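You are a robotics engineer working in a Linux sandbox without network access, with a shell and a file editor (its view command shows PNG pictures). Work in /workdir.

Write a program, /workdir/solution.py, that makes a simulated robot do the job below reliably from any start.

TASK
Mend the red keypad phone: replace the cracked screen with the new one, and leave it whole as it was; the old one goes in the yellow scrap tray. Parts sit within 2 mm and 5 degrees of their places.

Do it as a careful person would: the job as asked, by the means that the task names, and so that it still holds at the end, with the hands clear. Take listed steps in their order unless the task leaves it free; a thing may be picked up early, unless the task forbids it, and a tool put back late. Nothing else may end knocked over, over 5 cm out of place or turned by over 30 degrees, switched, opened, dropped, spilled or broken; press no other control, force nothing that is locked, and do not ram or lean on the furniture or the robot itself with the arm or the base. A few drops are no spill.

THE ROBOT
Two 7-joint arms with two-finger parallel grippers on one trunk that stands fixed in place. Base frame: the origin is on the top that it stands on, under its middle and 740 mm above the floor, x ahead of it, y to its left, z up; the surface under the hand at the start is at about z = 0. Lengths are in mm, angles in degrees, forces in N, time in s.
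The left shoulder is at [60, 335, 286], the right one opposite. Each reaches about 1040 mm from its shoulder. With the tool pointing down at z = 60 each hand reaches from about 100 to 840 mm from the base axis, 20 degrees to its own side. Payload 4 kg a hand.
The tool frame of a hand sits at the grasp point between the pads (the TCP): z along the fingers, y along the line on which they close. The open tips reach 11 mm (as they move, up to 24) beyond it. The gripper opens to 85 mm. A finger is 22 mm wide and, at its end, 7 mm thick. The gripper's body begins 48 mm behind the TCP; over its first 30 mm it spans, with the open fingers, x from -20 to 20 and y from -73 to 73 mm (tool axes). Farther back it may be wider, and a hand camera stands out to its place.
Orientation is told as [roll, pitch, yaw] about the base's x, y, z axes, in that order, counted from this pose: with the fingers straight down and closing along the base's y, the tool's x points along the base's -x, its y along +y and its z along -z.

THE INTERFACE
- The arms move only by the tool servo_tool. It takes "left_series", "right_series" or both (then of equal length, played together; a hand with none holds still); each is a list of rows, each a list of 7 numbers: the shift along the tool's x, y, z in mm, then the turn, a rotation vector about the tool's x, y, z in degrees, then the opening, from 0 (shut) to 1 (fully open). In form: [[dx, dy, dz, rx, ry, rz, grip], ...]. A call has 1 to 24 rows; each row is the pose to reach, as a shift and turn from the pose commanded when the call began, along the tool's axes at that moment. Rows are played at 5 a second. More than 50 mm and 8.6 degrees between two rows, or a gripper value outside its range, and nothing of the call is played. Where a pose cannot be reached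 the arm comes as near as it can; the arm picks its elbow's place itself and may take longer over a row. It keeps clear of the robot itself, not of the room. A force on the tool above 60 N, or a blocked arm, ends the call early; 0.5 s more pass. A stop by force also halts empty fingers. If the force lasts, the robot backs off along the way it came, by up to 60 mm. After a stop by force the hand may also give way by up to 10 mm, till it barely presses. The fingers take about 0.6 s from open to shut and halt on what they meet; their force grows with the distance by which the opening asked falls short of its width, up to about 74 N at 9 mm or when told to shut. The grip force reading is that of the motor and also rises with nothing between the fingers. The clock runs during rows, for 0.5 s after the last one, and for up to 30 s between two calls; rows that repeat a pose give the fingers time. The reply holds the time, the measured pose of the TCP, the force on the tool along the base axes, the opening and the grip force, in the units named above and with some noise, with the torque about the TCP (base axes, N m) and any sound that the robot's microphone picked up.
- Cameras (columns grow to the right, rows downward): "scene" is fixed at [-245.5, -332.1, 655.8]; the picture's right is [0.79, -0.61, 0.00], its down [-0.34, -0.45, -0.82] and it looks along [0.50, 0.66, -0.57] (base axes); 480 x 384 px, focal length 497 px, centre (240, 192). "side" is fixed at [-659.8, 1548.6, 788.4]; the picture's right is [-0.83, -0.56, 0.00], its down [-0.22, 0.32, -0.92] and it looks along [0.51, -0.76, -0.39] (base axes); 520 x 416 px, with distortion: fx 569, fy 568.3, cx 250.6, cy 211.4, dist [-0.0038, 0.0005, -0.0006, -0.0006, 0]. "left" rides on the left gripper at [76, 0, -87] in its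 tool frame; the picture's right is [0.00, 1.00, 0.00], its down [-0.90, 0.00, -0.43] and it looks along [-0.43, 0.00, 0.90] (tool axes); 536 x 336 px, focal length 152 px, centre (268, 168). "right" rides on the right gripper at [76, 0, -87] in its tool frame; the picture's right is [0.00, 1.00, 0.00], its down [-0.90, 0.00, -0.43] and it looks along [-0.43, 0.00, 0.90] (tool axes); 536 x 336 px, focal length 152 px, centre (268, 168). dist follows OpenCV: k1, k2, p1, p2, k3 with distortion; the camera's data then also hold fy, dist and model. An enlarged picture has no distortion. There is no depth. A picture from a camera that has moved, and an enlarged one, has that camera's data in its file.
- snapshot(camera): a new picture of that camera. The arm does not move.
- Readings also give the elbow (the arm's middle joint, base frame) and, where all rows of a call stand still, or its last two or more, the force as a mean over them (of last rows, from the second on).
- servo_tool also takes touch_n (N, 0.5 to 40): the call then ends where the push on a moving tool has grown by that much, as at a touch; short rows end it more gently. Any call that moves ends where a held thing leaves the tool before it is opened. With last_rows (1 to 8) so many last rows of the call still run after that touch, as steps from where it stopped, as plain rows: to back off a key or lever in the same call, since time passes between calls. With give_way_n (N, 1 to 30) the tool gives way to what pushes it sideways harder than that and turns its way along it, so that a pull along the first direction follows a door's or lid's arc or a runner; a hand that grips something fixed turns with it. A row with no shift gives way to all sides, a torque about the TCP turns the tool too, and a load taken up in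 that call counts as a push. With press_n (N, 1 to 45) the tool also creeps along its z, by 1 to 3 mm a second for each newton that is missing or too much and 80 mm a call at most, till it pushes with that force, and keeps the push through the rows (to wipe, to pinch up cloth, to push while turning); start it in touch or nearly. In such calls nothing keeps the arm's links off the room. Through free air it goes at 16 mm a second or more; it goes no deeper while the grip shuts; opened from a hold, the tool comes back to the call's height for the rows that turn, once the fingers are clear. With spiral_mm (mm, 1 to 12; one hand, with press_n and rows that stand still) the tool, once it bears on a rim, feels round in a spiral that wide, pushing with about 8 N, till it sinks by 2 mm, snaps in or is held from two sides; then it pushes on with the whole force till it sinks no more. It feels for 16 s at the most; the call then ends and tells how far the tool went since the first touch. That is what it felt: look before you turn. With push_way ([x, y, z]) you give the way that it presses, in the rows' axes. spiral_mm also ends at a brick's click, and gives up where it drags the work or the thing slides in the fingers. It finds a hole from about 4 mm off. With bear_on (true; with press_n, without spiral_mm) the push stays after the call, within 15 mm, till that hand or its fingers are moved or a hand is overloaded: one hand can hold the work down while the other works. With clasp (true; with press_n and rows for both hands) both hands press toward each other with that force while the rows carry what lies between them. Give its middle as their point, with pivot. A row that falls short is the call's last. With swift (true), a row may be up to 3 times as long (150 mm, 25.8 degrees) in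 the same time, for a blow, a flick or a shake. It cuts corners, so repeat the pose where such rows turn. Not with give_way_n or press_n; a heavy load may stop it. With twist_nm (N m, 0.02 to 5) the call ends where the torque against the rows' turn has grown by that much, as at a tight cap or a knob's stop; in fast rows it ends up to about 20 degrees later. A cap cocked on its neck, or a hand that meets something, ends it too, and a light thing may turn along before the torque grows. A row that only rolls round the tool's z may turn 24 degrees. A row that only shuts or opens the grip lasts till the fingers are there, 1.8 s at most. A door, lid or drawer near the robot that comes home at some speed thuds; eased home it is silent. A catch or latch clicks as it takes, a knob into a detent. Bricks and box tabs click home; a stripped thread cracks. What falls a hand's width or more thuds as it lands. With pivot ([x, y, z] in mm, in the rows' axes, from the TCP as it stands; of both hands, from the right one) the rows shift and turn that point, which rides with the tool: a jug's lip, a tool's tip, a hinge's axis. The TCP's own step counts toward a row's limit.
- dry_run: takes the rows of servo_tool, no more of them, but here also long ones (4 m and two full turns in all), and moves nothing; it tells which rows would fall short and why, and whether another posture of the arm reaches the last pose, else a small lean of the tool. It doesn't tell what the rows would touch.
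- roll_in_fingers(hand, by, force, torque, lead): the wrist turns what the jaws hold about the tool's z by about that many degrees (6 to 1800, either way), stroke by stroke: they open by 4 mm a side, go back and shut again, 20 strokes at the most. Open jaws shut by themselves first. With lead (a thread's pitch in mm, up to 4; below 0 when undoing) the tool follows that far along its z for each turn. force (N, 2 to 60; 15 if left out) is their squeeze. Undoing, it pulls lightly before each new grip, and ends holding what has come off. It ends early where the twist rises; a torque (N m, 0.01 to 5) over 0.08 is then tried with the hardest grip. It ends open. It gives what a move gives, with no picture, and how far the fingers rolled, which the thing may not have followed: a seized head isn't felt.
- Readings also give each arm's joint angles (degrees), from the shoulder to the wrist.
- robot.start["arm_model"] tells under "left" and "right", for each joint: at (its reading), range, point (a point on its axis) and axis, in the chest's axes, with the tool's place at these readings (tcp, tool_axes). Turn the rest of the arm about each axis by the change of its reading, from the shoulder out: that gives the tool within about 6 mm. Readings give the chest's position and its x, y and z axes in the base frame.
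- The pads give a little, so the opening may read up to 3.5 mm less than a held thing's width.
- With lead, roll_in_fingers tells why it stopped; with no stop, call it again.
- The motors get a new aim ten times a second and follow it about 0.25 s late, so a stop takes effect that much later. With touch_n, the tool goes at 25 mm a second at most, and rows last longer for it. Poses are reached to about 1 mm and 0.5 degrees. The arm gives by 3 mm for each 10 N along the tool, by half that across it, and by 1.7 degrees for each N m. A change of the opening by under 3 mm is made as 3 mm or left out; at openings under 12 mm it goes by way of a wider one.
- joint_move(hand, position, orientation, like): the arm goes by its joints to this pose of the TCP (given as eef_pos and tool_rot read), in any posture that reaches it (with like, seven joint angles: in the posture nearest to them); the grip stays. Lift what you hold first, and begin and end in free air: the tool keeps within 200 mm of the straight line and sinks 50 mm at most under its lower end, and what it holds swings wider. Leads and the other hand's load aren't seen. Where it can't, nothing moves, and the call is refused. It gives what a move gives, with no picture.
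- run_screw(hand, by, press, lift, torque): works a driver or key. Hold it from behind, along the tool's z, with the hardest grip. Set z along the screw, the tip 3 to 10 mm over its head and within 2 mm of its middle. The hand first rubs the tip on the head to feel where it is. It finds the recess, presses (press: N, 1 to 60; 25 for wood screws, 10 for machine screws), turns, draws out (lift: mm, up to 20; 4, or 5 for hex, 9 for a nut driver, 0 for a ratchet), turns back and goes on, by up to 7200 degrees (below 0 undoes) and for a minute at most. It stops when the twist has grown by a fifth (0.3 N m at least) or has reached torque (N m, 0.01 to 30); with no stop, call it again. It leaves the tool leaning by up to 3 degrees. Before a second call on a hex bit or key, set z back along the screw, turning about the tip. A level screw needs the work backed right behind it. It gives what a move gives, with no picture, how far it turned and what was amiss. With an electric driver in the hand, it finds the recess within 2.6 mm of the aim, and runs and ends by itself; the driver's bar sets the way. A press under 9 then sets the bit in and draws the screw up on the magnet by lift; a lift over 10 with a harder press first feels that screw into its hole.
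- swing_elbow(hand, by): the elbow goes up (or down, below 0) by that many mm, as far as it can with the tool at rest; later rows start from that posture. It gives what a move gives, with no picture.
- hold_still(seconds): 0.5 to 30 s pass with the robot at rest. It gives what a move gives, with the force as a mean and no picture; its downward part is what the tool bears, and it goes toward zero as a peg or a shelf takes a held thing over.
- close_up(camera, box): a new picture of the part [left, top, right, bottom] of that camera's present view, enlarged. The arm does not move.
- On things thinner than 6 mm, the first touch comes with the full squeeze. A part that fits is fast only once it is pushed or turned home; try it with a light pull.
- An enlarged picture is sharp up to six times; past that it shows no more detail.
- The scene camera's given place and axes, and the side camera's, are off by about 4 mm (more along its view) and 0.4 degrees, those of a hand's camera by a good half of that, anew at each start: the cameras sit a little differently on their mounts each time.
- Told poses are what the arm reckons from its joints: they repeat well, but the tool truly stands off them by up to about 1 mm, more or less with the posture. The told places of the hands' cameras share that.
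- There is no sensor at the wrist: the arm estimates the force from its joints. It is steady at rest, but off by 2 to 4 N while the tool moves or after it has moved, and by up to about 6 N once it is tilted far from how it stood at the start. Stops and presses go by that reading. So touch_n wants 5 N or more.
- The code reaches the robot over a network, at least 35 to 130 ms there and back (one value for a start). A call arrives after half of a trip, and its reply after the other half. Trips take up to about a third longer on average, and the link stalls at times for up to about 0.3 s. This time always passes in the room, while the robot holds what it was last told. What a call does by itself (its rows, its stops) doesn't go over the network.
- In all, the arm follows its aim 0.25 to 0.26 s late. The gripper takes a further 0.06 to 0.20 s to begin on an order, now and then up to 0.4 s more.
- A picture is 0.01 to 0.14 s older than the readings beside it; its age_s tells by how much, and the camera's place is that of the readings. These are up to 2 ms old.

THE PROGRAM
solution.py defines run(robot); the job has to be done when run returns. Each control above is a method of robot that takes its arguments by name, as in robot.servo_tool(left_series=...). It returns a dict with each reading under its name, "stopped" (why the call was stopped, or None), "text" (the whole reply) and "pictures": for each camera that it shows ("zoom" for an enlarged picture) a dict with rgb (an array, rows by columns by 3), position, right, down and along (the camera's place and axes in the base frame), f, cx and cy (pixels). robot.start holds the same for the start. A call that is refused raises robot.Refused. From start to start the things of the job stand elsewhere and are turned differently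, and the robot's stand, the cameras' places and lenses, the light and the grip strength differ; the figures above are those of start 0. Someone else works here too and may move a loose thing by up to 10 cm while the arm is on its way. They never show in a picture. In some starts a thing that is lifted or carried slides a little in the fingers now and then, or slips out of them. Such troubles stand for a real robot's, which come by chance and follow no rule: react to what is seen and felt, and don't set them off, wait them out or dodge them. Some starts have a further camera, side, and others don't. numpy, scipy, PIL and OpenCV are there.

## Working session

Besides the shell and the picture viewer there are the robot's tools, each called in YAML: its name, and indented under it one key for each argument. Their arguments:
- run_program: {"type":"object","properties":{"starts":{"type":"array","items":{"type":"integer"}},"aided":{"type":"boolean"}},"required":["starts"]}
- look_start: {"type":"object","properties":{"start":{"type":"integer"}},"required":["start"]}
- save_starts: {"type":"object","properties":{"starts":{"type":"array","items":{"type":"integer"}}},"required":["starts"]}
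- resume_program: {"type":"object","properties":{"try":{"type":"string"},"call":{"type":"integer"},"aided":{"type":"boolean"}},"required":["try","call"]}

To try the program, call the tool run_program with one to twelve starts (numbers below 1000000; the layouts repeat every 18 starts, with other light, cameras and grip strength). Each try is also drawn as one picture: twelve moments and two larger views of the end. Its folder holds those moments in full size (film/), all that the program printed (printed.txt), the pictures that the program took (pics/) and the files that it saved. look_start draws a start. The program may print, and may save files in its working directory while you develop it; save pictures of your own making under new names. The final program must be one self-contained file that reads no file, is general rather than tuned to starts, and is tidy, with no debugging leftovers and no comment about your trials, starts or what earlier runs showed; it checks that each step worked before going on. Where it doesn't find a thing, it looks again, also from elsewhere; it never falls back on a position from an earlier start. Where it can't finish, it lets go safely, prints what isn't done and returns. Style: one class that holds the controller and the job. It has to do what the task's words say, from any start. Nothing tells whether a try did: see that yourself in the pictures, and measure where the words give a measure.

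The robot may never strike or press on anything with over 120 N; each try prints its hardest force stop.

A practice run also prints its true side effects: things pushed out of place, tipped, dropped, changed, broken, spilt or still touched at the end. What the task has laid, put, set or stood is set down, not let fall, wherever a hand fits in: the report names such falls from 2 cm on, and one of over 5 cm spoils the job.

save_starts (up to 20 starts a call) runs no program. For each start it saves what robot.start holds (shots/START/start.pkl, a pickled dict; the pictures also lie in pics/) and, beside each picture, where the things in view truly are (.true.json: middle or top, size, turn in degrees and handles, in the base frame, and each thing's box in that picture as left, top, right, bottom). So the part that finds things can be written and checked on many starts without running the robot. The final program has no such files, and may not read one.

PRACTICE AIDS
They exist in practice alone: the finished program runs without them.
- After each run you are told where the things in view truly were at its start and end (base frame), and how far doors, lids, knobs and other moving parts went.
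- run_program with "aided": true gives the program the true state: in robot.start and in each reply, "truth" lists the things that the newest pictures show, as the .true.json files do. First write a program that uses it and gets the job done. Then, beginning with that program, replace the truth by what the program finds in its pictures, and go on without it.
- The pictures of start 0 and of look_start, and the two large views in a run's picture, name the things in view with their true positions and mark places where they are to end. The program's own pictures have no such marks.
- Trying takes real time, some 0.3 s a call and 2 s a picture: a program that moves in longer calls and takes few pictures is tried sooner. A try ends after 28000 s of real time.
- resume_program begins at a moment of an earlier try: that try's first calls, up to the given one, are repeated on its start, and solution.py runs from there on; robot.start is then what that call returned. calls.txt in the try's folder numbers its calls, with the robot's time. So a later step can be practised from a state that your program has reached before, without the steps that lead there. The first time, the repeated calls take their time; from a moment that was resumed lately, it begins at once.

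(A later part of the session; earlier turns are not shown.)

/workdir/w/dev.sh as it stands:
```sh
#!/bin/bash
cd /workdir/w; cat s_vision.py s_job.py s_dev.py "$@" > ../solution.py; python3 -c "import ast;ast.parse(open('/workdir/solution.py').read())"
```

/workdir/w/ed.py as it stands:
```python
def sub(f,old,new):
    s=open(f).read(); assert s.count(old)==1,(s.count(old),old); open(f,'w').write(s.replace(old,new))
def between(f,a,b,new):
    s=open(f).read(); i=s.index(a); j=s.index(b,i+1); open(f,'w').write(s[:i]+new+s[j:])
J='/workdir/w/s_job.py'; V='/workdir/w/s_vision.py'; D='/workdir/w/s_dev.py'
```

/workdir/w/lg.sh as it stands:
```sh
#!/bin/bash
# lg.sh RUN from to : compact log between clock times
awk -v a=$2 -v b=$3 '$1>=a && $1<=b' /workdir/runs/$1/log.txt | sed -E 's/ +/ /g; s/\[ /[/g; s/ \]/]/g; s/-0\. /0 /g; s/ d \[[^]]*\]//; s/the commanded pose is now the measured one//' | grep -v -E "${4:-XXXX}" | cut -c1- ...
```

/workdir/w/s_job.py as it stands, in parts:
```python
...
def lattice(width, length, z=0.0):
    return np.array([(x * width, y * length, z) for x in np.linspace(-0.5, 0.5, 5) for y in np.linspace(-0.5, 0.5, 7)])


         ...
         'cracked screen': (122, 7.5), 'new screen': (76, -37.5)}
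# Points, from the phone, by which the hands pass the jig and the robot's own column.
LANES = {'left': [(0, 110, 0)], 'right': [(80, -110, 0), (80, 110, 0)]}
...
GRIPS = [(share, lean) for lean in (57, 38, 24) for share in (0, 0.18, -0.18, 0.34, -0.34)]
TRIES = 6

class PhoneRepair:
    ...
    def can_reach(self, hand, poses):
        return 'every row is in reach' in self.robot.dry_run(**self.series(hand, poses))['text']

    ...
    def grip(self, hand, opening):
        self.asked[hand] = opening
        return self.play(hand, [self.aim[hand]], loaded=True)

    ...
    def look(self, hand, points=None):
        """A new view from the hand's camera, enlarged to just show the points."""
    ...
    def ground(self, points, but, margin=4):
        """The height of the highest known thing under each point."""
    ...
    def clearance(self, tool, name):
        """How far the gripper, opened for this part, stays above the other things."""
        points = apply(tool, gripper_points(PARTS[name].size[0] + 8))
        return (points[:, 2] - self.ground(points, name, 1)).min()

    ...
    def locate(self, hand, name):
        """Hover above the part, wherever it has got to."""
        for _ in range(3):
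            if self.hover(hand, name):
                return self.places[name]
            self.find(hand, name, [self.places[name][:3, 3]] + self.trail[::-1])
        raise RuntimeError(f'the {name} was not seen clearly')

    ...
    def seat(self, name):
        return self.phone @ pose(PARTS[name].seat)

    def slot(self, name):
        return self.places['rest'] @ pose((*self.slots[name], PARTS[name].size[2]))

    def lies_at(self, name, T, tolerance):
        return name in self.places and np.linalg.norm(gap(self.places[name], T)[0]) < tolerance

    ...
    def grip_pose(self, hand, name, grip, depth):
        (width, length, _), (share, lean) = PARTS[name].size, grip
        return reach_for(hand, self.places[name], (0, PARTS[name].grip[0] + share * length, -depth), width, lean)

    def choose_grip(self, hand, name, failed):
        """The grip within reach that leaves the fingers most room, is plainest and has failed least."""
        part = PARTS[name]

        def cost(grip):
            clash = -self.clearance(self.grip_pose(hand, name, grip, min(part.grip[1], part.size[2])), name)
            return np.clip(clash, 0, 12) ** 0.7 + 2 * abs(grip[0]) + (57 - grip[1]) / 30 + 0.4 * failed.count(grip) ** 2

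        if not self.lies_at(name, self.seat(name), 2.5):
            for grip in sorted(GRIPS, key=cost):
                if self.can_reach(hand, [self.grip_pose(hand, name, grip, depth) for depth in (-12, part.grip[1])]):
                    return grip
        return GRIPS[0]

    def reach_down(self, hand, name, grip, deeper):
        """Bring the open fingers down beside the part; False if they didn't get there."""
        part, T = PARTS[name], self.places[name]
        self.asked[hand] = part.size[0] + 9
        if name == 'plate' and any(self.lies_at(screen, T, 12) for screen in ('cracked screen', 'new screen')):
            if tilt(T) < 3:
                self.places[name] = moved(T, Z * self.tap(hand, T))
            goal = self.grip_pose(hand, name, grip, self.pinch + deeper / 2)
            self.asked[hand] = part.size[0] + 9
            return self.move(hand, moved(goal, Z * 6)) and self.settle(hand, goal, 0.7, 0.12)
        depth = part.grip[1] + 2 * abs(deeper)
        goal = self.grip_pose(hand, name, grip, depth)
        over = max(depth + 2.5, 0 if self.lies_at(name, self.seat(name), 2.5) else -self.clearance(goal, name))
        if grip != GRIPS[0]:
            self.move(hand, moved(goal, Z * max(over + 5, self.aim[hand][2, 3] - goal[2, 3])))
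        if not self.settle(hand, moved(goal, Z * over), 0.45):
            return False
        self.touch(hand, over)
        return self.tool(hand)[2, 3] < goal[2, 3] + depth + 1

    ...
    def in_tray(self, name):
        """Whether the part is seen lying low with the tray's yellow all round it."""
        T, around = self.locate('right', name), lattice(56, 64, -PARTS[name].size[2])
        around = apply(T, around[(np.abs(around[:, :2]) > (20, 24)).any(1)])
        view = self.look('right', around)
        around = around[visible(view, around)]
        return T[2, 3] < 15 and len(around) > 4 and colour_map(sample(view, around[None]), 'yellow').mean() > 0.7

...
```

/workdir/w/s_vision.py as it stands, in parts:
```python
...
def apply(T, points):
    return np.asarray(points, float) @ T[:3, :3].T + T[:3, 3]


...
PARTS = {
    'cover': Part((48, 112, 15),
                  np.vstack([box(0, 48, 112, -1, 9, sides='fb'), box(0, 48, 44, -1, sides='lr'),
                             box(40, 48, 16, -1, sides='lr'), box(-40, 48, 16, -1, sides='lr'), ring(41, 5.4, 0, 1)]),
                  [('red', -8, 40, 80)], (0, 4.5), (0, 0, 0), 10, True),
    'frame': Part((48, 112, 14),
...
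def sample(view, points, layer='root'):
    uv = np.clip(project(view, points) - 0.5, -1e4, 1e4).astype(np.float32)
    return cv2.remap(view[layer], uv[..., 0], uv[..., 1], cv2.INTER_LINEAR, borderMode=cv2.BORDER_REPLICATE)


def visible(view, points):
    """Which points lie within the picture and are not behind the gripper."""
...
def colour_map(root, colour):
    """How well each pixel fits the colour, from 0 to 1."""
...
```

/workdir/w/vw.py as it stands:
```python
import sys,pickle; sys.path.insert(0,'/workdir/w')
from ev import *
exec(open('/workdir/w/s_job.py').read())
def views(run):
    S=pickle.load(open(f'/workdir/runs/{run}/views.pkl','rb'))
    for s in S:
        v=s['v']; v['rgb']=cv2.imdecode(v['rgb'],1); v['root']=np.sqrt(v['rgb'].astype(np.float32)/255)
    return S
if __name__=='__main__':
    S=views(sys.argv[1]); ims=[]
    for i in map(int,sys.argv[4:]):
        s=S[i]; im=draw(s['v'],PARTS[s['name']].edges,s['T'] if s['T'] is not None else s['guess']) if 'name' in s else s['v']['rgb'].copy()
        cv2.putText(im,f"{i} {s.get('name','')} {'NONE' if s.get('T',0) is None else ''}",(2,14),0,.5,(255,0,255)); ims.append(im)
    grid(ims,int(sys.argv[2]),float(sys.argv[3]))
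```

```bash
cd /workdir; python3 w/vw.py 029_start12 3 0.7 34 35 32; cd w; python3 - <<'E'
from vw import *
S=views('029_start12')
v=S[34]['v']; T=S[33]['T']
a=lattice(56,64,-3.4); a=apply(T,a[(np.abs(a[:,:2])>(20,24)).any(1)]); m=visible(v,a); print(m.sum())
r=sample(v,a[m][None]); print(cv2.cvtColor(r*r,cv2.COLOR_RGB2HSV).round(2)[0]); print(colour_map(r,'yellow'))
E
cd ..; w/lg.sh 029_start8 300 420 'choose_grip left|> reach_down|settle' | head -60
```

```text
2
[[43.15  0.76  0.51]
 [44.    0.74  0.58]]
[[1. 1.]]
 301.3 measure #57 board [176.2 556.82 12.28] r[0. 0. -0.04] free 0.98 dz -1.4 true [176.0, 557.0, 12.0] 0.0 0 w 48.9
 301.3 < choose_grip (0, 57)
 304.2 touch 5.8 False [-0.4 -0.4 -5.5] [0. 0. 0.]
 304.2 < reach_down True
 306.6 measure #58 board [175.59 555.26 18.33] r[0 0 0.03] free 0.97 dz -0.0 true [176.0, 555.0, 20.0] 0.0 0 w 38.8
 306.6 < pick True
 306.6 > carry [175.05 340.37 22.93] r[0. 0. 0.24]
 311.1 < carry True
 311.1 > insert board
 311.1 measure #59 board [174.54 340.41 32.14] r[0 0 -0.01] free 0.97 dz -0.1 true [174.0, 341.0, 34.0] 0.0 0 w 38.8
 318.9 touch 8.5 True [-0.3 -0.3 -5.3] [0 0.06 0.02]
 318.9 measure #60 board [174.85 339.98 22.65] r[0 0.06 0.55] free 0.99 dz -0.0 true [175.0, 340.0, 24.0] 0.0 0 w 38.8
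 318.9 off_seat [0.5 -0.28] [-0.19 -0.39 -0.28] r[0 0.06 0.31]
 318.9 < insert True
 323.5 ~ ['heard: snap']
 324.7 press True [[-5.0, 9.9, 20.1], [-3.6, 2.2, -1.2]] [0.3 -0.4 -1.2]
 327.3 measure #61 board [174.83 339.94 22.63] r[0 0.06 0.52] free 0.98 dz -1.2 true [175.0, 340.0, 23.0] 0.0 0 w 47.6
 327.3 off_seat [0.53 -0.31] [-0.22 -0.44 -0.31] r[0 0.06 0.28]
 327.3 > press_home board
 327.3 > tap left [175.05 340.37 22.93] r[0. 0. 0.24]
 330.5 touch 9.0 True [0.3 0.3 -3.] [0. 0. 0.]
 331.3 < tap 0.2003389288934514
 331.3 > install frame
 331.3 > pick left frame
 333.8 measure #62 frame [104.96 551.86 25.11] r[0. 0. 0.19] free 1.00 dz -0.4 true [105.0, 552.0, 18.0] 0.0 0 w 57.5
 333.8 < choose_grip (-0.34, 38)
 339.1 touch 14.0 False [0.1 0.6 -14.5] [0. 0. 0.]
 339.1 < reach_down True
 341.6 measure #63 frame [104.85 551.1 33.6] r[0. 0 0.28] free 0.98 dz -1.2 true [105.0, 552.0, 26.0] 0.0 0 w 48.0
 341.6 < pick False
 341.6 > lay_out left frame
 341.6 > carry [104.96 552.2 25.13] r[0. 0. 0.]
 342.6 < carry True
 342.6 > put_down 11.130944726630425
 344.5 touch 13.4 True [0. 0.3 -6.4] [0. 0. 0.]
 348.1 measure #64 frame [104.59 553.12 25.12] r[0. 0 0.29] free 0.99 dz -0.3 true [105.0, 553.0, 18.0] 0.0 0 w 56.8
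 348.1 > pick left frame
 349.0 measure #65 frame [104.51 553.11 25.11] r[0. 0 0.26] free 0.99 dz -0.2 true [105.0, 553.0, 18.0] 0.0 0 w 56.8
 349.0 < choose_grip (0, 24)
 354.4 touch 14.0 False [0.2 -0.3 -14.] [0. 0. 0.]
 354.4 < reach_down True
 356.7 measure #66 frame [104.98 553.51 32.98] r[0. 0 0.26] free 0.95 dz -1.0 true [105.0, 554.0, 26.0] 0.0 0 w 48.0
 356.7 < pick False
 356.7 > lay_out left frame
 356.7 > carry [104.96 552.2 25.13] r[0. 0. 0.]
 357.9 < carry True
 357.9 > put_down 11.130944726630425
 359.8 touch 12.9 True [0.5 0.5 -5.8] [0. 0. 0.]
 363.1 measure #67 frame [105.54 552.04 25.12] r[0. 0. -0.15] free 0.98 dz -0.5 true [105.0, 552.0, 18.0] -1.0 0 w 57.3
 363.1 > pick left frame
 364.0 measure #68 frame [105.32 552.08 25.11] r[0. 0. -0.15] free 1.00 dz -0.5 true [105.0, 552.0, 18.0] -1.0 0 w 56.8
 364.0 < choose_grip (0.18, 57)
 369.1 touch 14.0 False [-0.2 0. -14.3] [0. 0. 0.]
 369.1 < reach_down True
 371.8 measure #69 frame [105.07 551.6 33.3] r[0. 0. -0.18] free 0.91 dz -0.7 true [105.0, 552.0, 26.0] 0.0 0 w 48.0
 371.8 < pick False
 371.8 > lay_out left frame
 371.8 > carry [104.96 552.2 25.13] r[0. 0. 0.]
 372.9 < carry True
 372.9 > put_down 11.130944726630425
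```

View /workdir/w/a.png

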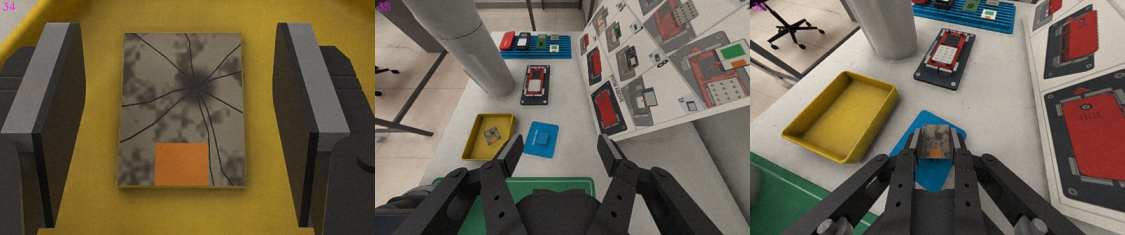

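```bash
cd /workdir; for r in 029_start10 029_start11; do grep -E -A3 "left the tool" runs/$r/log.txt | grep -E "left the tool|found|measure" | sed -E 's/ +/ /g; s/the commanded pose is now the measured one//; s/stopped in //; s/\((left|right) hand\): the held thing left the tool//' | cut -c1-150; done
cd w; python3 - <<'E'
from ed import *
between(J,"SLOTS = ","# Points, from the phone",'''SLOTS = {'cover': (-105, 8), 'frame': (-40, 8), 'board': (26, 15), 'plate': (78, 45),
         'cracked screen': (121, 7.5), 'new screen': (78, -37.5)}
''')
between(J,"    def choose_grip","    def reach_down",'''    def choose_grip(self, hand, name, failed):
        """The grip within reach that leaves the fingers most room, is plainest and has failed least."""
        if self.lies_at(name, self.seat(name), 2.5) or (self.lies_at(name, self.slot(name), 4) and len(failed) < 2):
            return GRIPS[0]
        depth, thickness = PARTS[name].grip[1], PARTS[name].size[2]
        room = np.array([self.clearance(self.grip_pose(hand, name, grip, min(depth, thickness)), name) for grip in GRIPS])
        costs = np.clip(min(room.max(), 0) - room, 0, 5)
        costs += [2 * abs(share) + (57 - lean) / 30 + 0.3 * failed.count((share, lean)) ** 2 for share, lean in GRIPS]
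        for index in np.argsort(costs, kind='stable'):
            if self.can_reach(hand, [self.grip_pose(hand, name, GRIPS[index], down) for down in (-12, depth)]):
                return GRIPS[index]
        return GRIPS[0]

''')
sub(J,"return (points[:, 2] - self.ground(points, name, 1)).min()","return (points[:, 2] - self.ground(points, name, 0.5)).min()")
sub(J,"TRIES = 6","TRIES = 8")
between(J,"        T, around = self.locate('right'","        return T[2, 3] < 15",'''        T, around = self.locate('right', name), lattice(50, 58, -PARTS[name].size[2])
        view = self.look('right', apply(T, lattice(80, 90)))
        around = apply(T, around[(np.abs(around[:, :2]) > (20, 24)).any(1)])
        around = around[visible(view, around)]
''')
E
./dev.sh x_drop.py
```

```text
 71.2 !! left row 1 ;  [] [ 32.1 584.1 42.3] goal [ 32.07 584.02 42.75]
 74.7 measure #13 cover [ 34.41 557.53 40.12] r[ 6.66 -9.08 -0.77] free 0.88 dz 0.0 d [-0.12 3.03 14.18] true [41.0, 551.0, 15.0] -2.0 9 w 57.2
 76.0 measure #14 cover [ 39.82 551.43 23.46] r[ 1.51 -8.95 -2.48] free 0.98 dz 0.0 d [ 5.4 -6.1 -16.65] true [41.0, 551.0, 15.0] -2.0 9 w 57.2
 77.4 measure #15 cover [ 39.6 551.58 23.45] r[ 1.51 -8.95 -2.54] free 1.00 dz -0.2 d [-0.21 0.15 -0.01] true [41.0, 551.0, 15.0] -2.0 9 w 57.2
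 265.8 !! right row 15 ;  [] [218.9 145.4 29.2] goal [218.32 144.83 29.53]
 270.0 < found #46 [220.48 161.34 3.22] r[ 0. 0. 21.38] true [221.0, 161.0, 2.0] 22.0 0
 381.8 !! left row 20 ;  [] [175. 351.5 54.6] goal [175.09 351.67 54.09]
 385.3 < found #67 [177.83 346.74 23.17] r[0. 0. 0.29] true [178.0, 346.0, 24.0] 0.0 1
 475.2 !! left row 9 ;  [] [151.6 488.4 46.4] goal [174.77 344.42 55.69]
 478.8 < found #81 [147.44 498.01 26.87] r[0. 0. 8.46] true [147.0, 497.0, 18.0] 8.0 0
 526.8 !! left row 1 ;  [] [ 35.9 561.8 42.3] goal [ 35.91 561.29 41.44]
 529.9 measure #88 cover [ 30.76 552.57 32.44] r[ 0.1 24.85 -0.1 ] free 0.70 dz -2.2 d [-6.18 0.51 8.51] true [29.0, 551.0, 13.0] 0.0 13 w 57.2
 532.1 measure #89 cover [ 38.75 562.37 44.13] r[ 0.3 -13.64 -0.32] free 0.83 dz -6.3 d [ 7.99 9.79 11.7 ] true [29.0, 551.0, 13.0] 0.0 13 w 57.2
 534.4 measure #90 cover None free 0.25 dz 3.6 d None true [29.0, 551.0, 13.0] 0.0 13 w 57.2
 97.2 !! left row 20 ;  [] [178. 566.3 41.3] goal [177.7 567.14 39.91]
 100.6 < found #19 [184.2 535.83 10.67] r[ 0. 0. -6.18] true [184.0, 536.0, 12.0] -6.0 0
```

run_program:
  starts: [12,14,15,16,17,0,1,2]
  aided: true

```text
start 12: the program ran to its end; ended at 233 s after 317 calls; force stops 0; side effects: none; picture: runs/030_start12/film.png
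truly, at the start (base frame, mm): new screen middle [212.0, 149.0, 13.0], turned -101.0 degrees; red faceplate middle [175.0, 340.0, 19.0], turned -90.0 degrees; inner frame middle [175.0, 340.0, 24.0], turned -90.0 degrees; red battery cover middle [175.0, 340.0, 24.0], turned -90.0 degrees; yellow scrap tray top [80.0, 155.0, 4.0], turned -90.0 degrees; keypad phone leaflet middle [434.0, 350.0, 133.0], turned -84.0 degrees; screen rest middle [207.0, 150.0, 6.0], turned -101.0 degrees; ribbed rest middle [155.0, 540.0, 6.0], turned -90.0 degrees
truly, at the end (base frame, mm): key mat middle [175.0, 315.0, 19.0], turned -90.0 degrees; new screen middle [212.0, 149.0, 13.0], turned -101.0 degrees; backing plate middle [124.0, 369.0, 5.0], turned -71.0 degrees; red faceplate middle [175.0, 340.0, 19.0], turned -90.0 degrees; keypad board middle [181.0, 559.0, 12.0], turned -90.0 degrees; inner frame middle [116.0, 551.0, 18.0], turned -90.0 degrees; red battery cover middle [50.0, 551.0, 19.0], turned -90.0 degrees; cracked screen middle [175.0, 366.0, 18.0], turned -90.0 degrees; yellow scrap tray top [80.0, 155.0, 4.0], turned -90.0 degrees; ribbed rest middle [155.0, 540.0, 6.0], turned -90.0 degrees; yellow scrap tray middle [80.0, 155.0, 13.0], turned -90.0 degrees; screen rest middle [207.0, 150.0, 6.0], turned -101.0 degrees; keypad phone leaflet middle [434.0, 350.0, 133.0], turned -84.0 degrees
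Stopped: the plate could not be picked up. Not done: take the phone apart, bring the new screen, scrap the cracked screen, fit the new screen, fit the plate, fit the board, fit the frame, fit the cover.
232.6 
DROP frame [141. 498.] 11: find:frame carry failed 
DROP board [161. 380.] 17: find:board carry failed g(0.18, 57) 
DROP plate [160. 378.] 21: find:plate carry failed g(0.34, 57) g(0.18, 57) find:plate !reach !reach reach_down failed !reach !reach reach_down failed !reach !reach reach_down failed !reach !reach reach_down failed !reach !reach reach_down failed !reach !reach !reach reach_down failed !reach !reach reach_down failed !reach !reach !reach reach_down failed !reach

start 14: the program ran to its end; ended at 205 s after 168 calls; force stops 0; side effects: none; picture: runs/030_start14/film.png
truly, at the start (base frame, mm): new screen middle [256.0, 141.0, 13.0], turned -83.0 degrees; red faceplate middle [175.0, 340.0, 19.0], turned -90.0 degrees; inner frame middle [175.0, 340.0, 24.0], turned -90.0 degrees; red battery cover middle [175.0, 340.0, 24.0], turned -90.0 degrees; yellow scrap tray top [80.0, 155.0, 4.0], turned -90.0 degrees; keypad phone leaflet middle [448.0, 399.0, 133.0], turned -82.0 degrees; screen rest middle [251.0, 140.0, 6.0], turned -83.0 degrees; ribbed rest middle [155.0, 540.0, 6.0], turned -90.0 degrees
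truly, at the end (base frame, mm): new screen middle [256.0, 141.0, 13.0], turned -83.0 degrees; keypad battery middle [115.0, 533.0, 23.0], turned -90.0 degrees; red faceplate middle [181.0, 558.0, 16.0], turned -90.0 degrees; keypad board middle [181.0, 558.0, 20.0], turned -90.0 degrees; inner frame middle [115.0, 552.0, 18.0], turned -90.0 degrees; red battery cover middle [48.0, 552.0, 19.0], turned -89.0 degrees; yellow scrap tray top [80.0, 155.0, 4.0], turned -90.0 degrees; ribbed rest middle [155.0, 540.0, 6.0], turned -90.0 degrees; keypad phone leaflet middle [448.0, 399.0, 133.0], turned -82.0 degrees; screen rest middle [251.0, 140.0, 6.0], turned -83.0 degrees; yellow scrap tray middle [80.0, 155.0, 13.0], turned -90.0 degrees
Stopped: the plate was not seen clearly. Not done: take the phone apart, bring the new screen, scrap the cracked screen, fit the new screen, fit the plate, fit the board, fit the frame, fit the cover.
204.9 
DROP cover [ 71. 538.] -2: find:cover carry failed 
DROP board [165. 451.] -13: find:board carry failed find:plate find:plate reach_down failed find:plate g(-0.34, 57) reach_down failed g(-0.18, 57) reach_down failed find:plate find:plate find:plate

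start 15: the program ran to its end; ended at 473 s after 414 calls; force stops 0; side effects: none; picture: runs/030_start15/film.png
truly, at the start (base frame, mm): new screen middle [215.0, 205.0, 13.0], turned -92.0 degrees; red faceplate middle [175.0, 340.0, 19.0], turned -90.0 degrees; inner frame middle [175.0, 340.0, 24.0], turned -90.0 degrees; red battery cover middle [175.0, 340.0, 24.0], turned -90.0 degrees; yellow scrap tray top [80.0, 155.0, 4.0], turned -90.0 degrees; keypad phone leaflet middle [463.0, 235.0, 133.0], turned -84.0 degrees; screen rest middle [210.0, 205.0, 6.0], turned -92.0 degrees; ribbed rest middle [155.0, 540.0, 6.0], turned -90.0 degrees
truly, at the end (base frame, mm): key mat middle [175.0, 315.0, 19.0], turned -90.0 degrees; new screen middle [175.0, 366.0, 18.0], turned -90.0 degrees; backing plate middle [175.0, 366.0, 21.0], turned -90.0 degrees; keypad battery middle [115.0, 531.0, 23.0], turned -90.0 degrees; red faceplate middle [175.0, 340.0, 19.0], turned -90.0 degrees; keypad board middle [181.0, 556.0, 12.0], turned -91.0 degrees; inner frame middle [115.0, 550.0, 18.0], turned -90.0 degrees; red battery cover middle [48.0, 550.0, 19.0], turned -90.0 degrees; cracked screen middle [74.0, 157.0, 6.0], turned -55.0 degrees; yellow scrap tray top [80.0, 155.0, 4.0], turned -90.0 degrees; ribbed rest middle [156.0, 540.0, 6.0], turned -90.0 degrees; screen rest middle [210.0, 205.0, 6.0], turned -92.0 degrees; yellow scrap tray middle [80.0, 155.0, 13.0], turned -90.0 degrees; keypad phone leaflet middle [463.0, 235.0, 133.0], turned -84.0 degrees
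Stopped: the plate could not be picked up. Not done: fit the plate, fit the board, fit the frame, fit the cover.
473.2 
DROP cover [176. 418.] 10: find:cover carry failed !ng left the tool; the commanded pose is  
DROP plate [161. 450.] -17: find:plate carry failed g(-0.18, 57) find:new screen 
DROP new screen [251. 410.] -11: find:new screen carry failed g(0, 38) 
DROP new screen [173. 418.] -20: find:new screen carry failed 
DROP plate [185. 483.] 17: find:plate carry failed g(0.18, 57) !ng left the tool; the commanded pose is  !ng left the tool; the commanded pose is

start 16: the program ran to its end; ended at 467 s after 418 calls; force stops 0; side effects: none; picture: runs/030_start16/film.png
truly, at the start (base frame, mm): new screen middle [232.0, 142.0, 13.0], turned -96.0 degrees; red faceplate middle [175.0, 340.0, 19.0], turned -90.0 degrees; inner frame middle [175.0, 340.0, 24.0], turned -90.0 degrees; red battery cover middle [175.0, 340.0, 24.0], turned -90.0 degrees; yellow scrap tray top [80.0, 155.0, 4.0], turned -90.0 degrees; keypad phone leaflet middle [469.0, 279.0, 133.0], turned -97.0 degrees; screen rest middle [227.0, 143.0, 6.0], turned -96.0 degrees; yellow scrap tray middle [80.0, 155.0, 13.0], turned -90.0 degrees; ribbed rest middle [155.0, 540.0, 6.0], turned -90.0 degrees
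truly, at the end (base frame, mm): key mat middle [175.0, 315.0, 19.0], turned -90.0 degrees; new screen middle [175.0, 366.0, 18.0], turned -90.0 degrees; backing plate middle [211.0, 542.0, 12.0], turned -92.0 degrees; keypad battery middle [115.0, 531.0, 23.0], turned -90.0 degrees; red faceplate middle [175.0, 340.0, 19.0], turned -90.0 degrees; keypad board middle [175.0, 558.0, 12.0], turned -92.0 degrees; inner frame middle [115.0, 551.0, 18.0], turned -90.0 degrees; red battery cover middle [48.0, 551.0, 19.0], turned -90.0 degrees; cracked screen middle [77.0, 157.0, 6.0], turned -55.0 degrees; yellow scrap tray top [80.0, 155.0, 4.0], turned -90.0 degrees; ribbed rest middle [155.0, 540.0, 6.0], turned -90.0 degrees; screen rest middle [227.0, 143.0, 6.0], turned -96.0 degrees; yellow scrap tray middle [80.0, 155.0, 13.0], turned -90.0 degrees; keypad phone leaflet middle [469.0, 279.0, 133.0], turned -97.0 degrees
Stopped: the plate could not be picked up. Not done: fit the plate, fit the board, fit the frame, fit the cover.
467.1 
DROP plate [197. 471.] -14: find:plate carry failed g(0.34, 57) !ng left the tool; the commanded pose is  g(0.18, 57) 
DROP cracked screen [177. 441.] -7: find:cracked screen carry failed g(0, 38) find:new screen 
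DROP new screen [259. 288.] -20: find:new screen carry failed 
DROP new screen [178. 408.] -17: find:new screen carry failed 
DROP plate [213. 543.] 2: find:plate carry failed g(0.18, 57) g(-0.18, 57) g(0, 38) g(0, 24) g(0.18, 57) g(-0.18, 57) g(0.34, 57) g(-0.34, 57)

start 17: the program ran to its end; ended at 531 s after 430 calls; force stops 0; side effects: none; picture: runs/030_start17/film.png
truly, at the start (base frame, mm): new screen middle [266.0, 262.0, 13.0], turned -91.0 degrees; red faceplate middle [175.0, 340.0, 19.0], turned -90.0 degrees; inner frame middle [175.0, 340.0, 24.0], turned -90.0 degrees; red battery cover middle [175.0, 340.0, 24.0], turned -90.0 degrees; yellow scrap tray top [80.0, 155.0, 4.0], turned -90.0 degrees; keypad phone leaflet middle [423.0, 312.0, 133.0], turned -92.0 degrees; screen rest middle [261.0, 262.0, 6.0], turned -91.0 degrees; ribbed rest middle [155.0, 540.0, 6.0], turned -90.0 degrees
truly, at the end (base frame, mm): new screen middle [175.0, 366.0, 18.0], turned -90.0 degrees; red faceplate middle [175.0, 340.0, 19.0], turned -90.0 degrees; inner frame middle [175.0, 340.0, 24.0], turned -90.0 degrees; red battery cover middle [175.0, 340.0, 24.0], turned -90.0 degrees; cracked screen middle [75.0, 159.0, 6.0], turned -55.0 degrees; yellow scrap tray top [80.0, 155.0, 4.0], turned -90.0 degrees; ribbed rest middle [155.0, 540.0, 6.0], turned -90.0 degrees; screen rest middle [261.0, 262.0, 6.0], turned -91.0 degrees; yellow scrap tray middle [80.0, 155.0, 13.0], turned -90.0 degrees; keypad phone leaflet middle [423.0, 312.0, 133.0], turned -92.0 degrees
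Done: the phone is whole with its new screen, and the cracked one is in the scrap tray.
530.9 
DROP cover [165. 365.] 2: find:cover carry failed g(0.18, 57) 
DROP plate [204. 542.] 2: find:plate carry failed find:new screen 
DROP new screen [180. 438.] 13: find:new screen carry failed g(-0.18, 57) 
DROP plate [173. 449.] 10: find:plate carry failed g(-0.18, 57) 
DROP board [188. 483.] 12: find:board carry failed g(-0.34, 57) p26 p34 p11

start 0: the program ran to its end; ended at 197 s after 159 calls; force stops 0; side effects: none; picture: runs/030_start0/film.png
truly, at the start (base frame, mm): new screen middle [214.0, 168.0, 13.0], turned -98.0 degrees; inner frame middle [175.0, 340.0, 24.0], turned -90.0 degrees; red battery cover middle [175.0, 340.0, 24.0], turned -90.0 degrees; yellow scrap tray top [80.0, 155.0, 4.0], turned -90.0 degrees; keypad phone leaflet middle [441.0, 221.0, 133.0], turned -83.0 degrees; screen rest middle [209.0, 169.0, 6.0], turned -98.0 degrees; ribbed rest middle [155.0, 540.0, 6.0], turned -90.0 degrees; yellow scrap tray middle [80.0, 155.0, 13.0], turned -90.0 degrees
truly, at the end (base frame, mm): key mat middle [181.0, 531.0, 16.0], turned -90.0 degrees; new screen middle [214.0, 168.0, 13.0], turned -98.0 degrees; keypad battery middle [115.0, 531.0, 23.0], turned -90.0 degrees; red faceplate middle [181.0, 556.0, 16.0], turned -90.0 degrees; keypad board middle [181.0, 556.0, 20.0], turned -90.0 degrees; inner frame middle [116.0, 550.0, 18.0], turned -90.0 degrees; red battery cover middle [46.0, 549.0, 19.0], turned -90.0 degrees; yellow scrap tray top [80.0, 155.0, 4.0], turned -90.0 degrees; ribbed rest middle [155.0, 540.0, 6.0], turned -90.0 degrees; keypad phone leaflet middle [441.0, 221.0, 133.0], turned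 -83.0 degrees; screen rest middle [209.0, 169.0, 6.0], turned -98.0 degrees; yellow scrap tray middle [80.0, 155.0, 13.0], turned -90.0 degrees
Stopped: the plate was not seen clearly. Not done: take the phone apart, bring the new screen, scrap the cracked screen, fit the new screen, fit the plate, fit the board, fit the frame, fit the cover.
197.1 
DROP cover [183. 341.] 4: find:cover carry failed 
DROP frame [177. 447.] 8: find:frame carry failed 
DROP board [180. 544.] -21: find:board carry failed find:plate g(-0.34, 57) reach_down failed find:plate find:plate find:plate

start 1: the program ran to its end; ended at 688 s after 616 calls; force stops 0; side effects: none; picture: runs/030_start1/film.png
truly, at the start (base frame, mm): new screen middle [310.0, 284.0, 13.0], turned -96.0 degrees; red faceplate middle [175.0, 340.0, 19.0], turned -90.0 degrees; inner frame middle [175.0, 340.0, 24.0], turned -90.0 degrees; red battery cover middle [175.0, 340.0, 24.0], turned -90.0 degrees; yellow scrap tray top [80.0, 155.0, 4.0], turned -90.0 degrees; keypad phone leaflet middle [486.0, 246.0, 133.0], turned -83.0 degrees; screen rest middle [305.0, 284.0, 6.0], turned -96.0 degrees; ribbed rest middle [155.0, 540.0, 6.0], turned -90.0 degrees; yellow scrap tray middle [80.0, 155.0, 13.0], turned -90.0 degrees
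truly, at the end (base frame, mm): key mat middle [175.0, 315.0, 19.0], turned -90.0 degrees; new screen middle [175.0, 366.0, 18.0], turned -90.0 degrees; backing plate middle [175.0, 366.0, 21.0], turned -90.0 degrees; keypad battery middle [75.0, 509.0, 29.0], turned -96.0 degrees; red faceplate middle [175.0, 340.0, 19.0], turned -90.0 degrees; keypad board middle [127.0, 557.0, 12.0], turned -90.0 degrees; inner frame middle [75.0, 528.0, 25.0], turned -96.0 degrees; red battery cover middle [38.0, 546.0, 15.0], turned -81.0 degrees; cracked screen middle [76.0, 157.0, 6.0], turned -55.0 degrees; yellow scrap tray top [80.0, 155.0, 4.0], turned -90.0 degrees; ribbed rest middle [155.0, 539.0, 6.0], turned -90.0 degrees; yellow scrap tray middle [80.0, 155.0, 13.0], turned -90.0 degrees; screen rest middle [305.0, 284.0, 6.0], turned -96.0 degrees; keypad phone leaflet middle [486.0, 246.0, 133.0], turned -83.0 degrees
Stopped: the board could not be picked up. Not done: fit the board, fit the frame, fit the cover.
687.5 
DROP frame [172. 468.] 1: find:frame carry failed 
DROP board [182. 488.] -5: find:board carry failed 
DROP plate [220. 540.] -7: find:plate carry failed g(0.18, 57) g(-0.18, 57) g(0, 38) g(0, 24) g(0.18, 57) g(-0.18, 57) g(0.34, 57) g(-0.34, 57) 
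DROP cracked screen [180. 419.] -14: find:cracked screen carry failed find:new screen 
DROP new screen [167. 362.] 18: find:new screen carry failed !reach g(-0.34, 57) 
DROP new screen [179. 360.] -10: find:new screen carry failed g(-0.18, 57) 
DROP plate [221. 560.] -9: find:plate carry failed !ng left the tool; the commanded pose is  g(0.34, 57) find:board reach_down failed g(-0.34, 57) reach_down failed g(-0.18, 57) reach_down failed g(-0.34, 57) reach_down failed g(-0.34, 38) reach_down failed g(-0.18, 57) reach_down failed g(-0.18, 38) reach_down failed g(-0.34, 24) reach_down failed reach_down failed g(0, 38) reach_down failed

start 2: the program ran to its end; ended at 842 s after 779 calls; force stops 1, the hardest at 60 N; side effects: kp rest ribs was pushed out of place; picture: runs/030_start2/film.png
truly, at the start (base frame, mm): new screen middle [213.0, 168.0, 13.0], turned -90.0 degrees; inner frame middle [175.0, 340.0, 24.0], turned -90.0 degrees; red battery cover middle [175.0, 340.0, 24.0], turned -90.0 degrees; yellow scrap tray top [80.0, 155.0, 4.0], turned -90.0 degrees; keypad phone leaflet middle [472.0, 265.0, 133.0], turned -95.0 degrees; screen rest middle [208.0, 168.0, 6.0], turned -90.0 degrees; ribbed rest middle [155.0, 540.0, 6.0], turned -90.0 degrees; yellow scrap tray middle [80.0, 155.0, 13.0], turned -90.0 degrees
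truly, at the end (base frame, mm): new screen middle [175.0, 366.0, 18.0], turned -90.0 degrees; keypad battery middle [175.0, 321.0, 28.0], turned -90.0 degrees; inner frame middle [175.0, 340.0, 24.0], turned -90.0 degrees; red battery cover middle [48.0, 551.0, 9.0], turned -90.0 degrees; cracked screen middle [76.0, 157.0, 6.0], turned -55.0 degrees; yellow scrap tray top [80.0, 155.0, 4.0], turned -90.0 degrees; screen rest middle [208.0, 168.0, 6.0], turned -90.0 degrees; ribbed rest middle [201.0, 501.0, 6.0], turned -90.0 degrees; yellow scrap tray middle [80.0, 155.0, 13.0], turned -90.0 degrees; keypad phone leaflet middle [472.0, 265.0, 133.0], turned -95.0 degrees
Stopped: the cover could not be laid on the rest. Not done: fit the cover.
842.2 
DROP cover [ 42. 549.] -8: find:cover carry failed !ng left the tool; the commanded pose is  ! after the stop); the commanded pose is  find:cover g(0.18, 57) !ng left the tool; the commanded pose is  g(-0.18, 57) !ng left the tool; the commanded pose is  g(0, 38) 
DROP frame [162. 467.] -8: find:frame carry failed 
DROP board [193. 549.] -12: find:board carry failed 
DROP plate [229. 564.] -17: find:plate carry failed 
DROP cracked screen [214. 477.] -8: find:cracked screen carry failed find:new screen 
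DROP new screen [245. 240.] -13: find:new screen carry failed 
DROP new screen [190. 393.] -1: find:new screen carry failed 
DROP board [172. 462.] -5: find:board carry failed p16 p21 
DROP frame [172. 431.] 12: find:frame carry failed p38- p39 ! arm was blocked; the commanded pose is  
DROP cover [115. 498.] -0: find:cover carry failed g(0.18, 57) g(-0.34, 57) g(-0.18, 57) g(-0.34, 57)
```

```bash
cd /workdir; w/lg.sh 030_start14 72 100 'choose_grip|reach_down'| head -28; echo; w/lg.sh 030_start0 84 112 'choose_grip|reach_down' | head -24; for s in 12 15 16 17 1 2; do grep -A8 "> pick left board" runs/030_start$s/log.txt | head -9 | grep -E "settle|touch|heard|measure" | sed -E 's/ +/ /g' | cut -c1-120; done
```

```text
 72.5 touch 14.0 False [0.2 -0.1 -14.3] [0. 0.06 0.02]
 77.9 ~ ['heard: pop, pop']
 77.9 measure #13 frame [175.91 340.53 44.78] r[0.1 -0.06 0.19] free 0.97 dz -0.7 true [175.0, 340.0, 39.0] 0.0 2 w 48.1
 77.9 < pick True
 77.9 > carry [116.76 552.5 24.23] r[0. 0. 0.]
 82.5 < carry True
 82.5 > put_down 10.231045452834348
 84.4 touch 13.4 True [0.1 0.2 -5.5] [0. 0. 0.]
 87.1 measure #14 frame [115.93 553.09 24.23] r[0 0 0.13] free 0.98 dz -0.0 true [115.0, 552.0, 18.0] 0.0 0 w 57.0
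 89.7 measure #15 board [176.17 340.7 22.03] r[0 0 0.23] free 0.98 dz -0.1 true [175.0, 340.0, 24.0] 0.0 0 w 48.8
 89.7 > lay_out left board
 89.7 > pick left board
 90.6 measure #16 board [176.3 340.41 22.04] r[0 0 0.25] free 1.00 dz 0.1 true [175.0, 340.0, 24.0] 0.0 0 w 48.8
 93.2 settle [-0.15 0.02 0.09] [0.1 0.07 0.17] 3s
 94.6 touch 5.8 False [-0.5 0.1 -6.1] [0. 0. 0.]

 85.1 > find left frame ..
 86.9 < found #15 [176.79 449.39 30.43] r[0. 0. 8.89] true [176.0, 449.0, 22.0] 9.0 4
 86.9 < carry False
 86.9 > pick left frame
 90.4 measure #16 frame [176.83 448.72 28.1] r[-5.18 -0.41 8.85] free 0.96 dz -0.0 true [176.0, 449.0, 22.0] 9.0 4 w 58.5
 92.0 settle [0.19 0.43 -0.17] [0. -0.1 0.21] 2s
 94.6 touch 14.0 False [-0.1 -0.6 -13.8] [0.1 0.02 -0.]
 97.2 measure #17 frame [176.95 448.36 36.1] r[-5.18 -0.4 8.97] free 0.96 dz 0.2 true [177.0, 448.0, 30.0] 9.0 4 w 48.1
 97.2 < pick True
 97.2 > carry [115.54 548.74 25.03] r[0. 0. 0.]
 100.3 < carry True
 100.3 > put_down 11.031205439289366
 102.3 touch 13.8 True [0.2 0. -6.3] [-0.2 -0.06 -0.02]
 105.0 measure #18 frame [115.58 549.46 25.03] r[0 0 -0.3] free 0.95 dz -0.4 true [116.0, 550.0, 18.0] 0.0 0 w 57.0
 107.8 measure #19 board [175.6 338.89 22.85] r[0 0 -0.13] free 0.98 dz 0.6 true [175.0, 340.0, 24.0] 0.0 0 w 48.8
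 107.8 > lay_out left board
 107.8 > pick left board
 108.7 measure #20 board [175.62 338.96 22.87] r[-0.01 0 -0.11] free 1.00 dz 0.4 true [175.0, 340.0, 24.0] 0.0 0 w 48.8
 111.4 settle [0.06 -0.44 0.07] [0.21 -0.19 0.04] 3s
 106.1 measure #19 board [174.85 341.08 22.61] r[ 0. -0. -0.08] free 0.99 dz -0.2 d [ 0.02 0.01 -0.01] true [175.0, 340.
 107.6 settle [-0.36 0.15 -0.07] [-0.1 0.19 -0.05] 2s
 109.0 touch 5.8 False [ 0.5 0.1 -6.1] [0.1 0. 0. ]
 114.4 ~ ['heard: pop']
 83.9 measure #16 board [174.94 339.81 22.93] r[-0. -0. 0.17] free 0.99 dz -0.1 d [0. 0.23 0.01] true [175.0, 340.0, 23.
 85.3 settle [-0.41 -0.08 0.41] [ 0. 0. -0.17] 1s
 86.7 touch 5.8 False [ 0.3 0.1 -5.8] [0. 0. 0.]
 92.2 ~ ['heard: pop']
 64.5 measure #13 board [174.32 340.12 22.26] r[-0. -0. 0.17] free 0.97 dz 0.3 d [ 0.05 -0.29 0.02] true [175.0, 340.0, 
 67.2 settle [ 0.41 0.41 -0.13] [0. 0.06 0.26] 3s
 68.5 touch 5.8 False [-0.3 -0.6 -6.1] [0. 0. 0.]
 73.8 ~ ['heard: pop']
 100.5 measure #18 board [175.31 341.02 22.66] r[-1.85 0. -0.06] free 0.96 dz -1.3 d [ 0.18 0.19 -0.03] true [175.0, 340
 104.5 settle [ 0.08 -0.03 -0.08] [ 0.05 0.06 -0.02] 4s
 105.9 touch 5.8 False [-0.1 -0.3 -6.2] [ 0. -0.06 0.08]
 111.5 ~ ['heard: pop']
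 146.9 measure #28 board [174.64 340.51 22.4 ] r[ 0. -0. 0.19] free 0.98 dz -0.6 d [-0.07 0.53 -0.01] true [175.0, 340.0
 148.4 settle [-0.11 -0.38 0.14] [-0.2 -0.13 0.17] 2s
 149.8 touch 5.8 False [-0.1 1. -5.7] [0.1 0. 0. ]
 155.4 ~ ['heard: pop']
 170.3 measure #29 board [175.26 340.06 22.53] r[ 0. -0. -0.08] free 0.99 dz 0.1 d [-0.03 0.1 0. ] true [175.0, 340.0, 2
 173.0 settle [ 0.42 -0.23 0.1 ] [-0. 0.13 -0.07] 3s
 174.3 touch 5.8 False [-0.5 0.3 -5.7] [0. 0. 0.]
 179.8 ~ ['heard: pop']
```

```bash
cd /workdir; w/lg.sh 030_start14 12 72 'choose_grip|reach_down|> '| head -32; echo; w/lg.sh 030_start0 12 80 'choose_grip|reach_down|> ' | head -30; grep -n "heard" runs/030_start{0,14}/log.txt; grep -h -o "heard.*" runs/0{28,29,30}*/log.txt | sort | uniq -c
```

```text
 17.9 measure #3 cover [176.22 341.93 31.98] r[0. 0 0.41] free 1.00 dz -1.2 true [175.0, 340.0, 24.0] 0.0 0 w 58.5
 20.9 touch 9.0 True [0.9 0.4 -4.8] [0. -0.06 0.08]
 21.7 < tap -0.7513611893497227
 21.7 [-37.2, 53.9, 41.0, 138.5, -43.6, 65.3, -145.9] [329.1, 543.0, 530.1]
 21.7 < [176.22 341.93 31.23] r[0. 0. 0.41] [156.76 544.5 10.23] r[0. 0. 0.]
 22.9 measure #4 cover [176.2 341.08 31.22] r[0. 0. 0.23] free 0.99 dz -0.6 true [175.0, 340.0, 24.0] 0.0 0 w 58.5
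 23.8 measure #5 cover [176.33 341.1 31.2] r[0. 0 0.24] free 0.99 dz -0.7 true [175.0, 340.0, 24.0] 0.0 0 w 58.5
 26.4 settle [0.3 0.15 -0.11] [-0.1 -0.06 -0.26] 3s
 27.9 touch 7.0 False [-0.4 -0.5 -6.5] [0. 0. 0.]
 33.4 ~ ['heard: pop']
 33.4 measure #6 cover [176.22 341.12 45.89] r[0. 0 0.1] free 0.90 dz -0.7 true [175.0, 340.0, 39.0] 0.0 0 w 48.1
 33.4 < pick True
 39.5 ** 
 46.2 < found #7 [72.08 539. 27.11] r[0. 0. -2.61] true [71.0, 538.0, 19.0] -3.0 0
 46.2 < carry False
 49.6 measure #8 cover [71.7 539.76 27.1] r[0. 0 -2.6] free 1.00 dz -0.7 true [71.0, 538.0, 19.0] -3.0 0 w 58.1
 52.3 settle [-0.43 -0.01 0.09] [0.29 -0.14 -0.25] 3s
 53.8 touch 7.0 False [0.2 0.3 -6.9] [0. 0. 0.]
 56.1 measure #9 cover [71.68 538.55 32.71] r[0. 0 -2.9] free 0.83 dz 0.6 true [70.0, 537.0, 27.0] -3.0 0 w 48.1
 56.1 < pick True
 57.7 < carry True
 59.6 touch 12.9 True [0.2 0.3 -6.2] [0 0.06 -0.18]
 62.3 measure #10 cover [51.1 552.81 25.24] r[0. 0. 0.29] free 0.97 dz 1.0 true [50.0, 552.0, 19.0] 0.0 0 w 57.0
 65.4 measure #11 frame [175.95 341.07 30.21] r[0. 0. 0.15] free 0.98 dz -0.9 true [175.0, 340.0, 24.0] 0.0 0 w 57.0
 66.2 measure #12 frame [176.06 341.05 30.2] r[0. 0. 0.14] free 0.97 dz -0.6 true [175.0, 340.0, 24.0] 0.0 0 w 57.0
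 70.0 settle [0.15 0.09 0.39] [0.1 0 -0.24] 4s

 13.9 measure #3 cover [175.47 339.35 32.] r[0. 0. 0.08] free 0.97 dz -0.1 true [175.0, 340.0, 24.0] 0.0 0 w 58.1
 17.2 touch 9.0 True [0.1 0.3 -4.3] [0.1 -0.06 -0.02]
 18.0 < tap 0.034689051320142994
 18.0 [-34.0, 55.8, 46.0, 139.4, -45.3, 67.8, -141.7] [347.1, 532.1, 519.2]
 18.0 < [175.47 339.35 32.03] r[0. 0. 0.08] [155.54 540.74 11.03] r[0. 0. 0.]
 19.3 measure #4 cover [175.44 339.35 32.02] r[0. 0. 0.08] free 0.98 dz -0.3 true [175.0, 340.0, 24.0] 0.0 0 w 58.1
 20.2 measure #5 cover [175.43 339.1 32.01] r[0. 0. 0.09] free 0.98 dz -0.2 true [175.0, 340.0, 24.0] 0.0 0 w 58.1
 21.8 settle [-0.02 0.25 -0.02] [0 0.06 -0.17] 2s
 23.4 touch 7.0 False [-0.1 -0.3 -6.8] [0. 0. 0.]
 29.1 ~ ['heard: pop']
 29.1 measure #6 cover [175.75 339.76 47.01] r[0. 0 0.1] free 0.93 dz -0.9 true [175.0, 340.0, 39.0] 0.0 0 w 48.1
 29.1 < pick True
 31.5 ** 
 38.4 < found #7 [193.6 342.72 40.18] r[2.76 27.76 4.3] true [191.0, 341.0, 25.0] 4.0 30
 38.4 < carry False
 42.7 measure #8 cover [195.28 340.3 31.54] r[-0.62 27.65 3.74] free 0.89 dz -0.0 true [191.0, 341.0, 25.0] 4.0 30 w 58.5
 44.2 measure #9 cover [195.51 340.39 31.67] r[-0.61 27.65 3.75] free 0.90 dz 0.2 true [191.0, 341.0, 25.0] 4.0 30 w 58.5
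 47.2 settle [0.4 -0.08 0.3] [-0.03 -0.01 -0.07] 3s
 48.8 touch 7.0 False [0. 0.3 -7.7] [0. 0. 0.]
 51.4 measure #10 cover [195.78 341.13 39.48] r[-2.18 27.6 4.] free 0.92 dz -1.0 true [192.0, 341.0, 33.0] 4.0 29 w 48.1
 51.4 < pick False
 57.7 < carry True
 59.6 touch 13.8 True [0.2 0.6 -5.8] [-0.3 -0.13 0.05]
 62.3 measure #11 cover [49.92 547.74 26.05] r[0 0 -0.08] free 1.00 dz 1.4 true [50.0, 549.0, 19.0] 0.0 0 w 57.0
 65.5 measure #12 frame [175.64 339.38 31.02] r[0. 0. 0.17] free 0.97 dz -0.6 true [175.0, 340.0, 24.0] 0.0 0 w 57.0
 66.4 measure #13 frame [175.52 339.34 31.01] r[0. 0. 0.18] free 0.98 dz -0.8 true [175.0, 340.0, 24.0] 0.0 0 w 57.0
 68.0 settle [-0.11 -0.2 -0.32] [0.1 0.06 -0.15] 2s
 70.5 touch 14.0 False [-0.2 0.4 -14.1] [0 0.06 0.12]
 76.1 ~ ['heard: pop, pop']
 76.1 measure #14 frame [175.82 339. 46.19] r[0. -0.06 0.15] free 0.92 dz -0.8 true [175.0, 340.0, 39.0] 0.0 0 w 48.1
runs/030_start0/log.txt:21:  29.1     ~ ['heard: pop']
runs/030_start0/log.txt:56:  76.1     ~ ['heard: pop, pop']
runs/030_start14/log.txt:21:  33.4     ~ ['heard: pop']
runs/030_start14/log.txt:55:  77.9     ~ ['heard: pop, pop']
     45 heard: pop']
      2 heard: pop, pop']
     23 heard: snap']
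```

```bash
cd /workdir; python3 w/vw.py 030_start14 3 0.8 4 6 11 12 13 16 17 18 19
```

```text
(no output)
```

View /workdir/w/a.png

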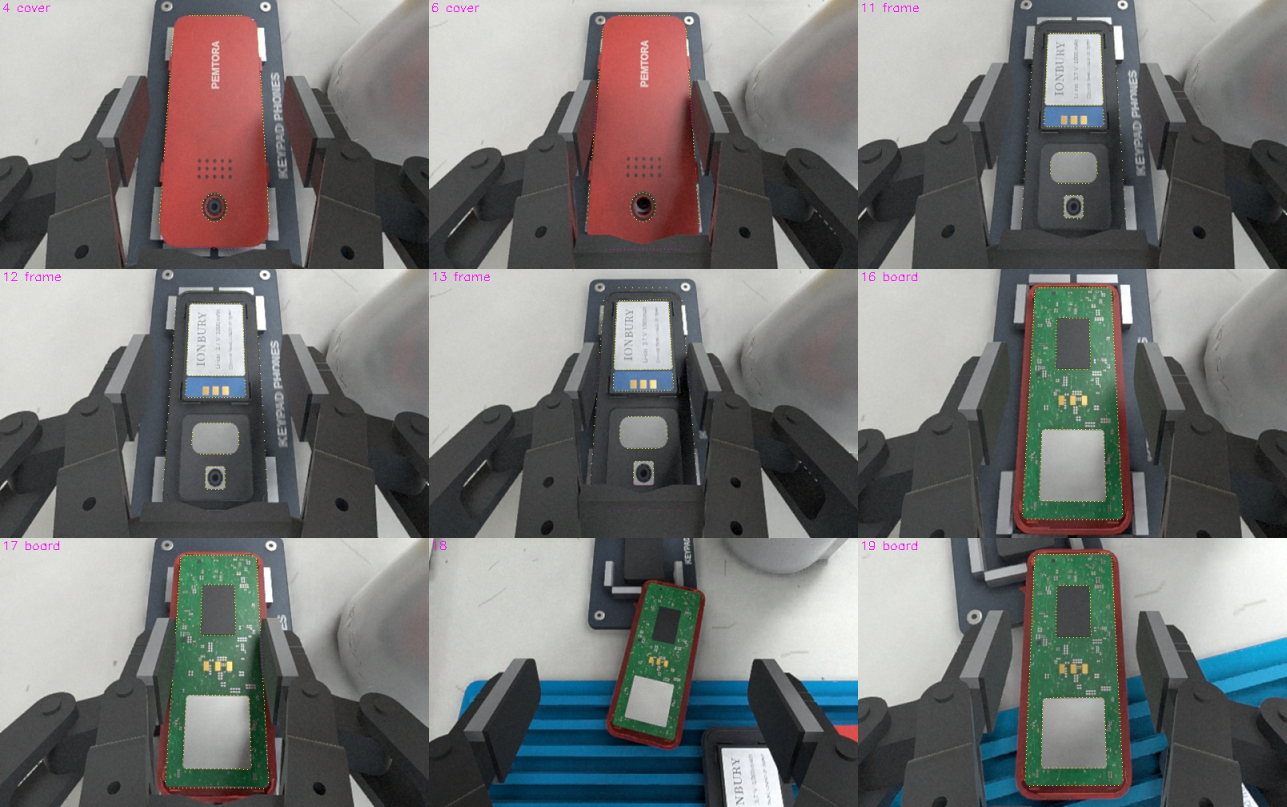

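```bash
cd /workdir; awk 'NR>=50 && NR<=68' runs/030_start14/calls.txt | cut -c1-170; echo;  grep -n -E " 7[0-6]\.[0-9]" runs/030_start0/calls.txt | cut -c1-170
```

```text
50 65.4 s servo_tool
51 65.4 s close_up
52 66.2 s servo_tool
53 66.3 s close_up
54 67.7 s servo_tool
55 68.8 s servo_tool
56 70.0 s servo_tool
57 72.5 s servo_tool
58 73.5 s servo_tool
59 77.9 s servo_tool
60 77.9 s close_up
61 82.5 s servo_tool
62 84.4 s servo_tool
63 85.4 s servo_tool
64 86.3 s servo_tool
65 87.1 s servo_tool
66 87.1 s close_up
67 89.7 s servo_tool
68 89.8 s close_up

57:57 70.5 s servo_tool
58:58 71.7 s servo_tool
59:59 76.1 s servo_tool
60:60 76.2 s close_up
```

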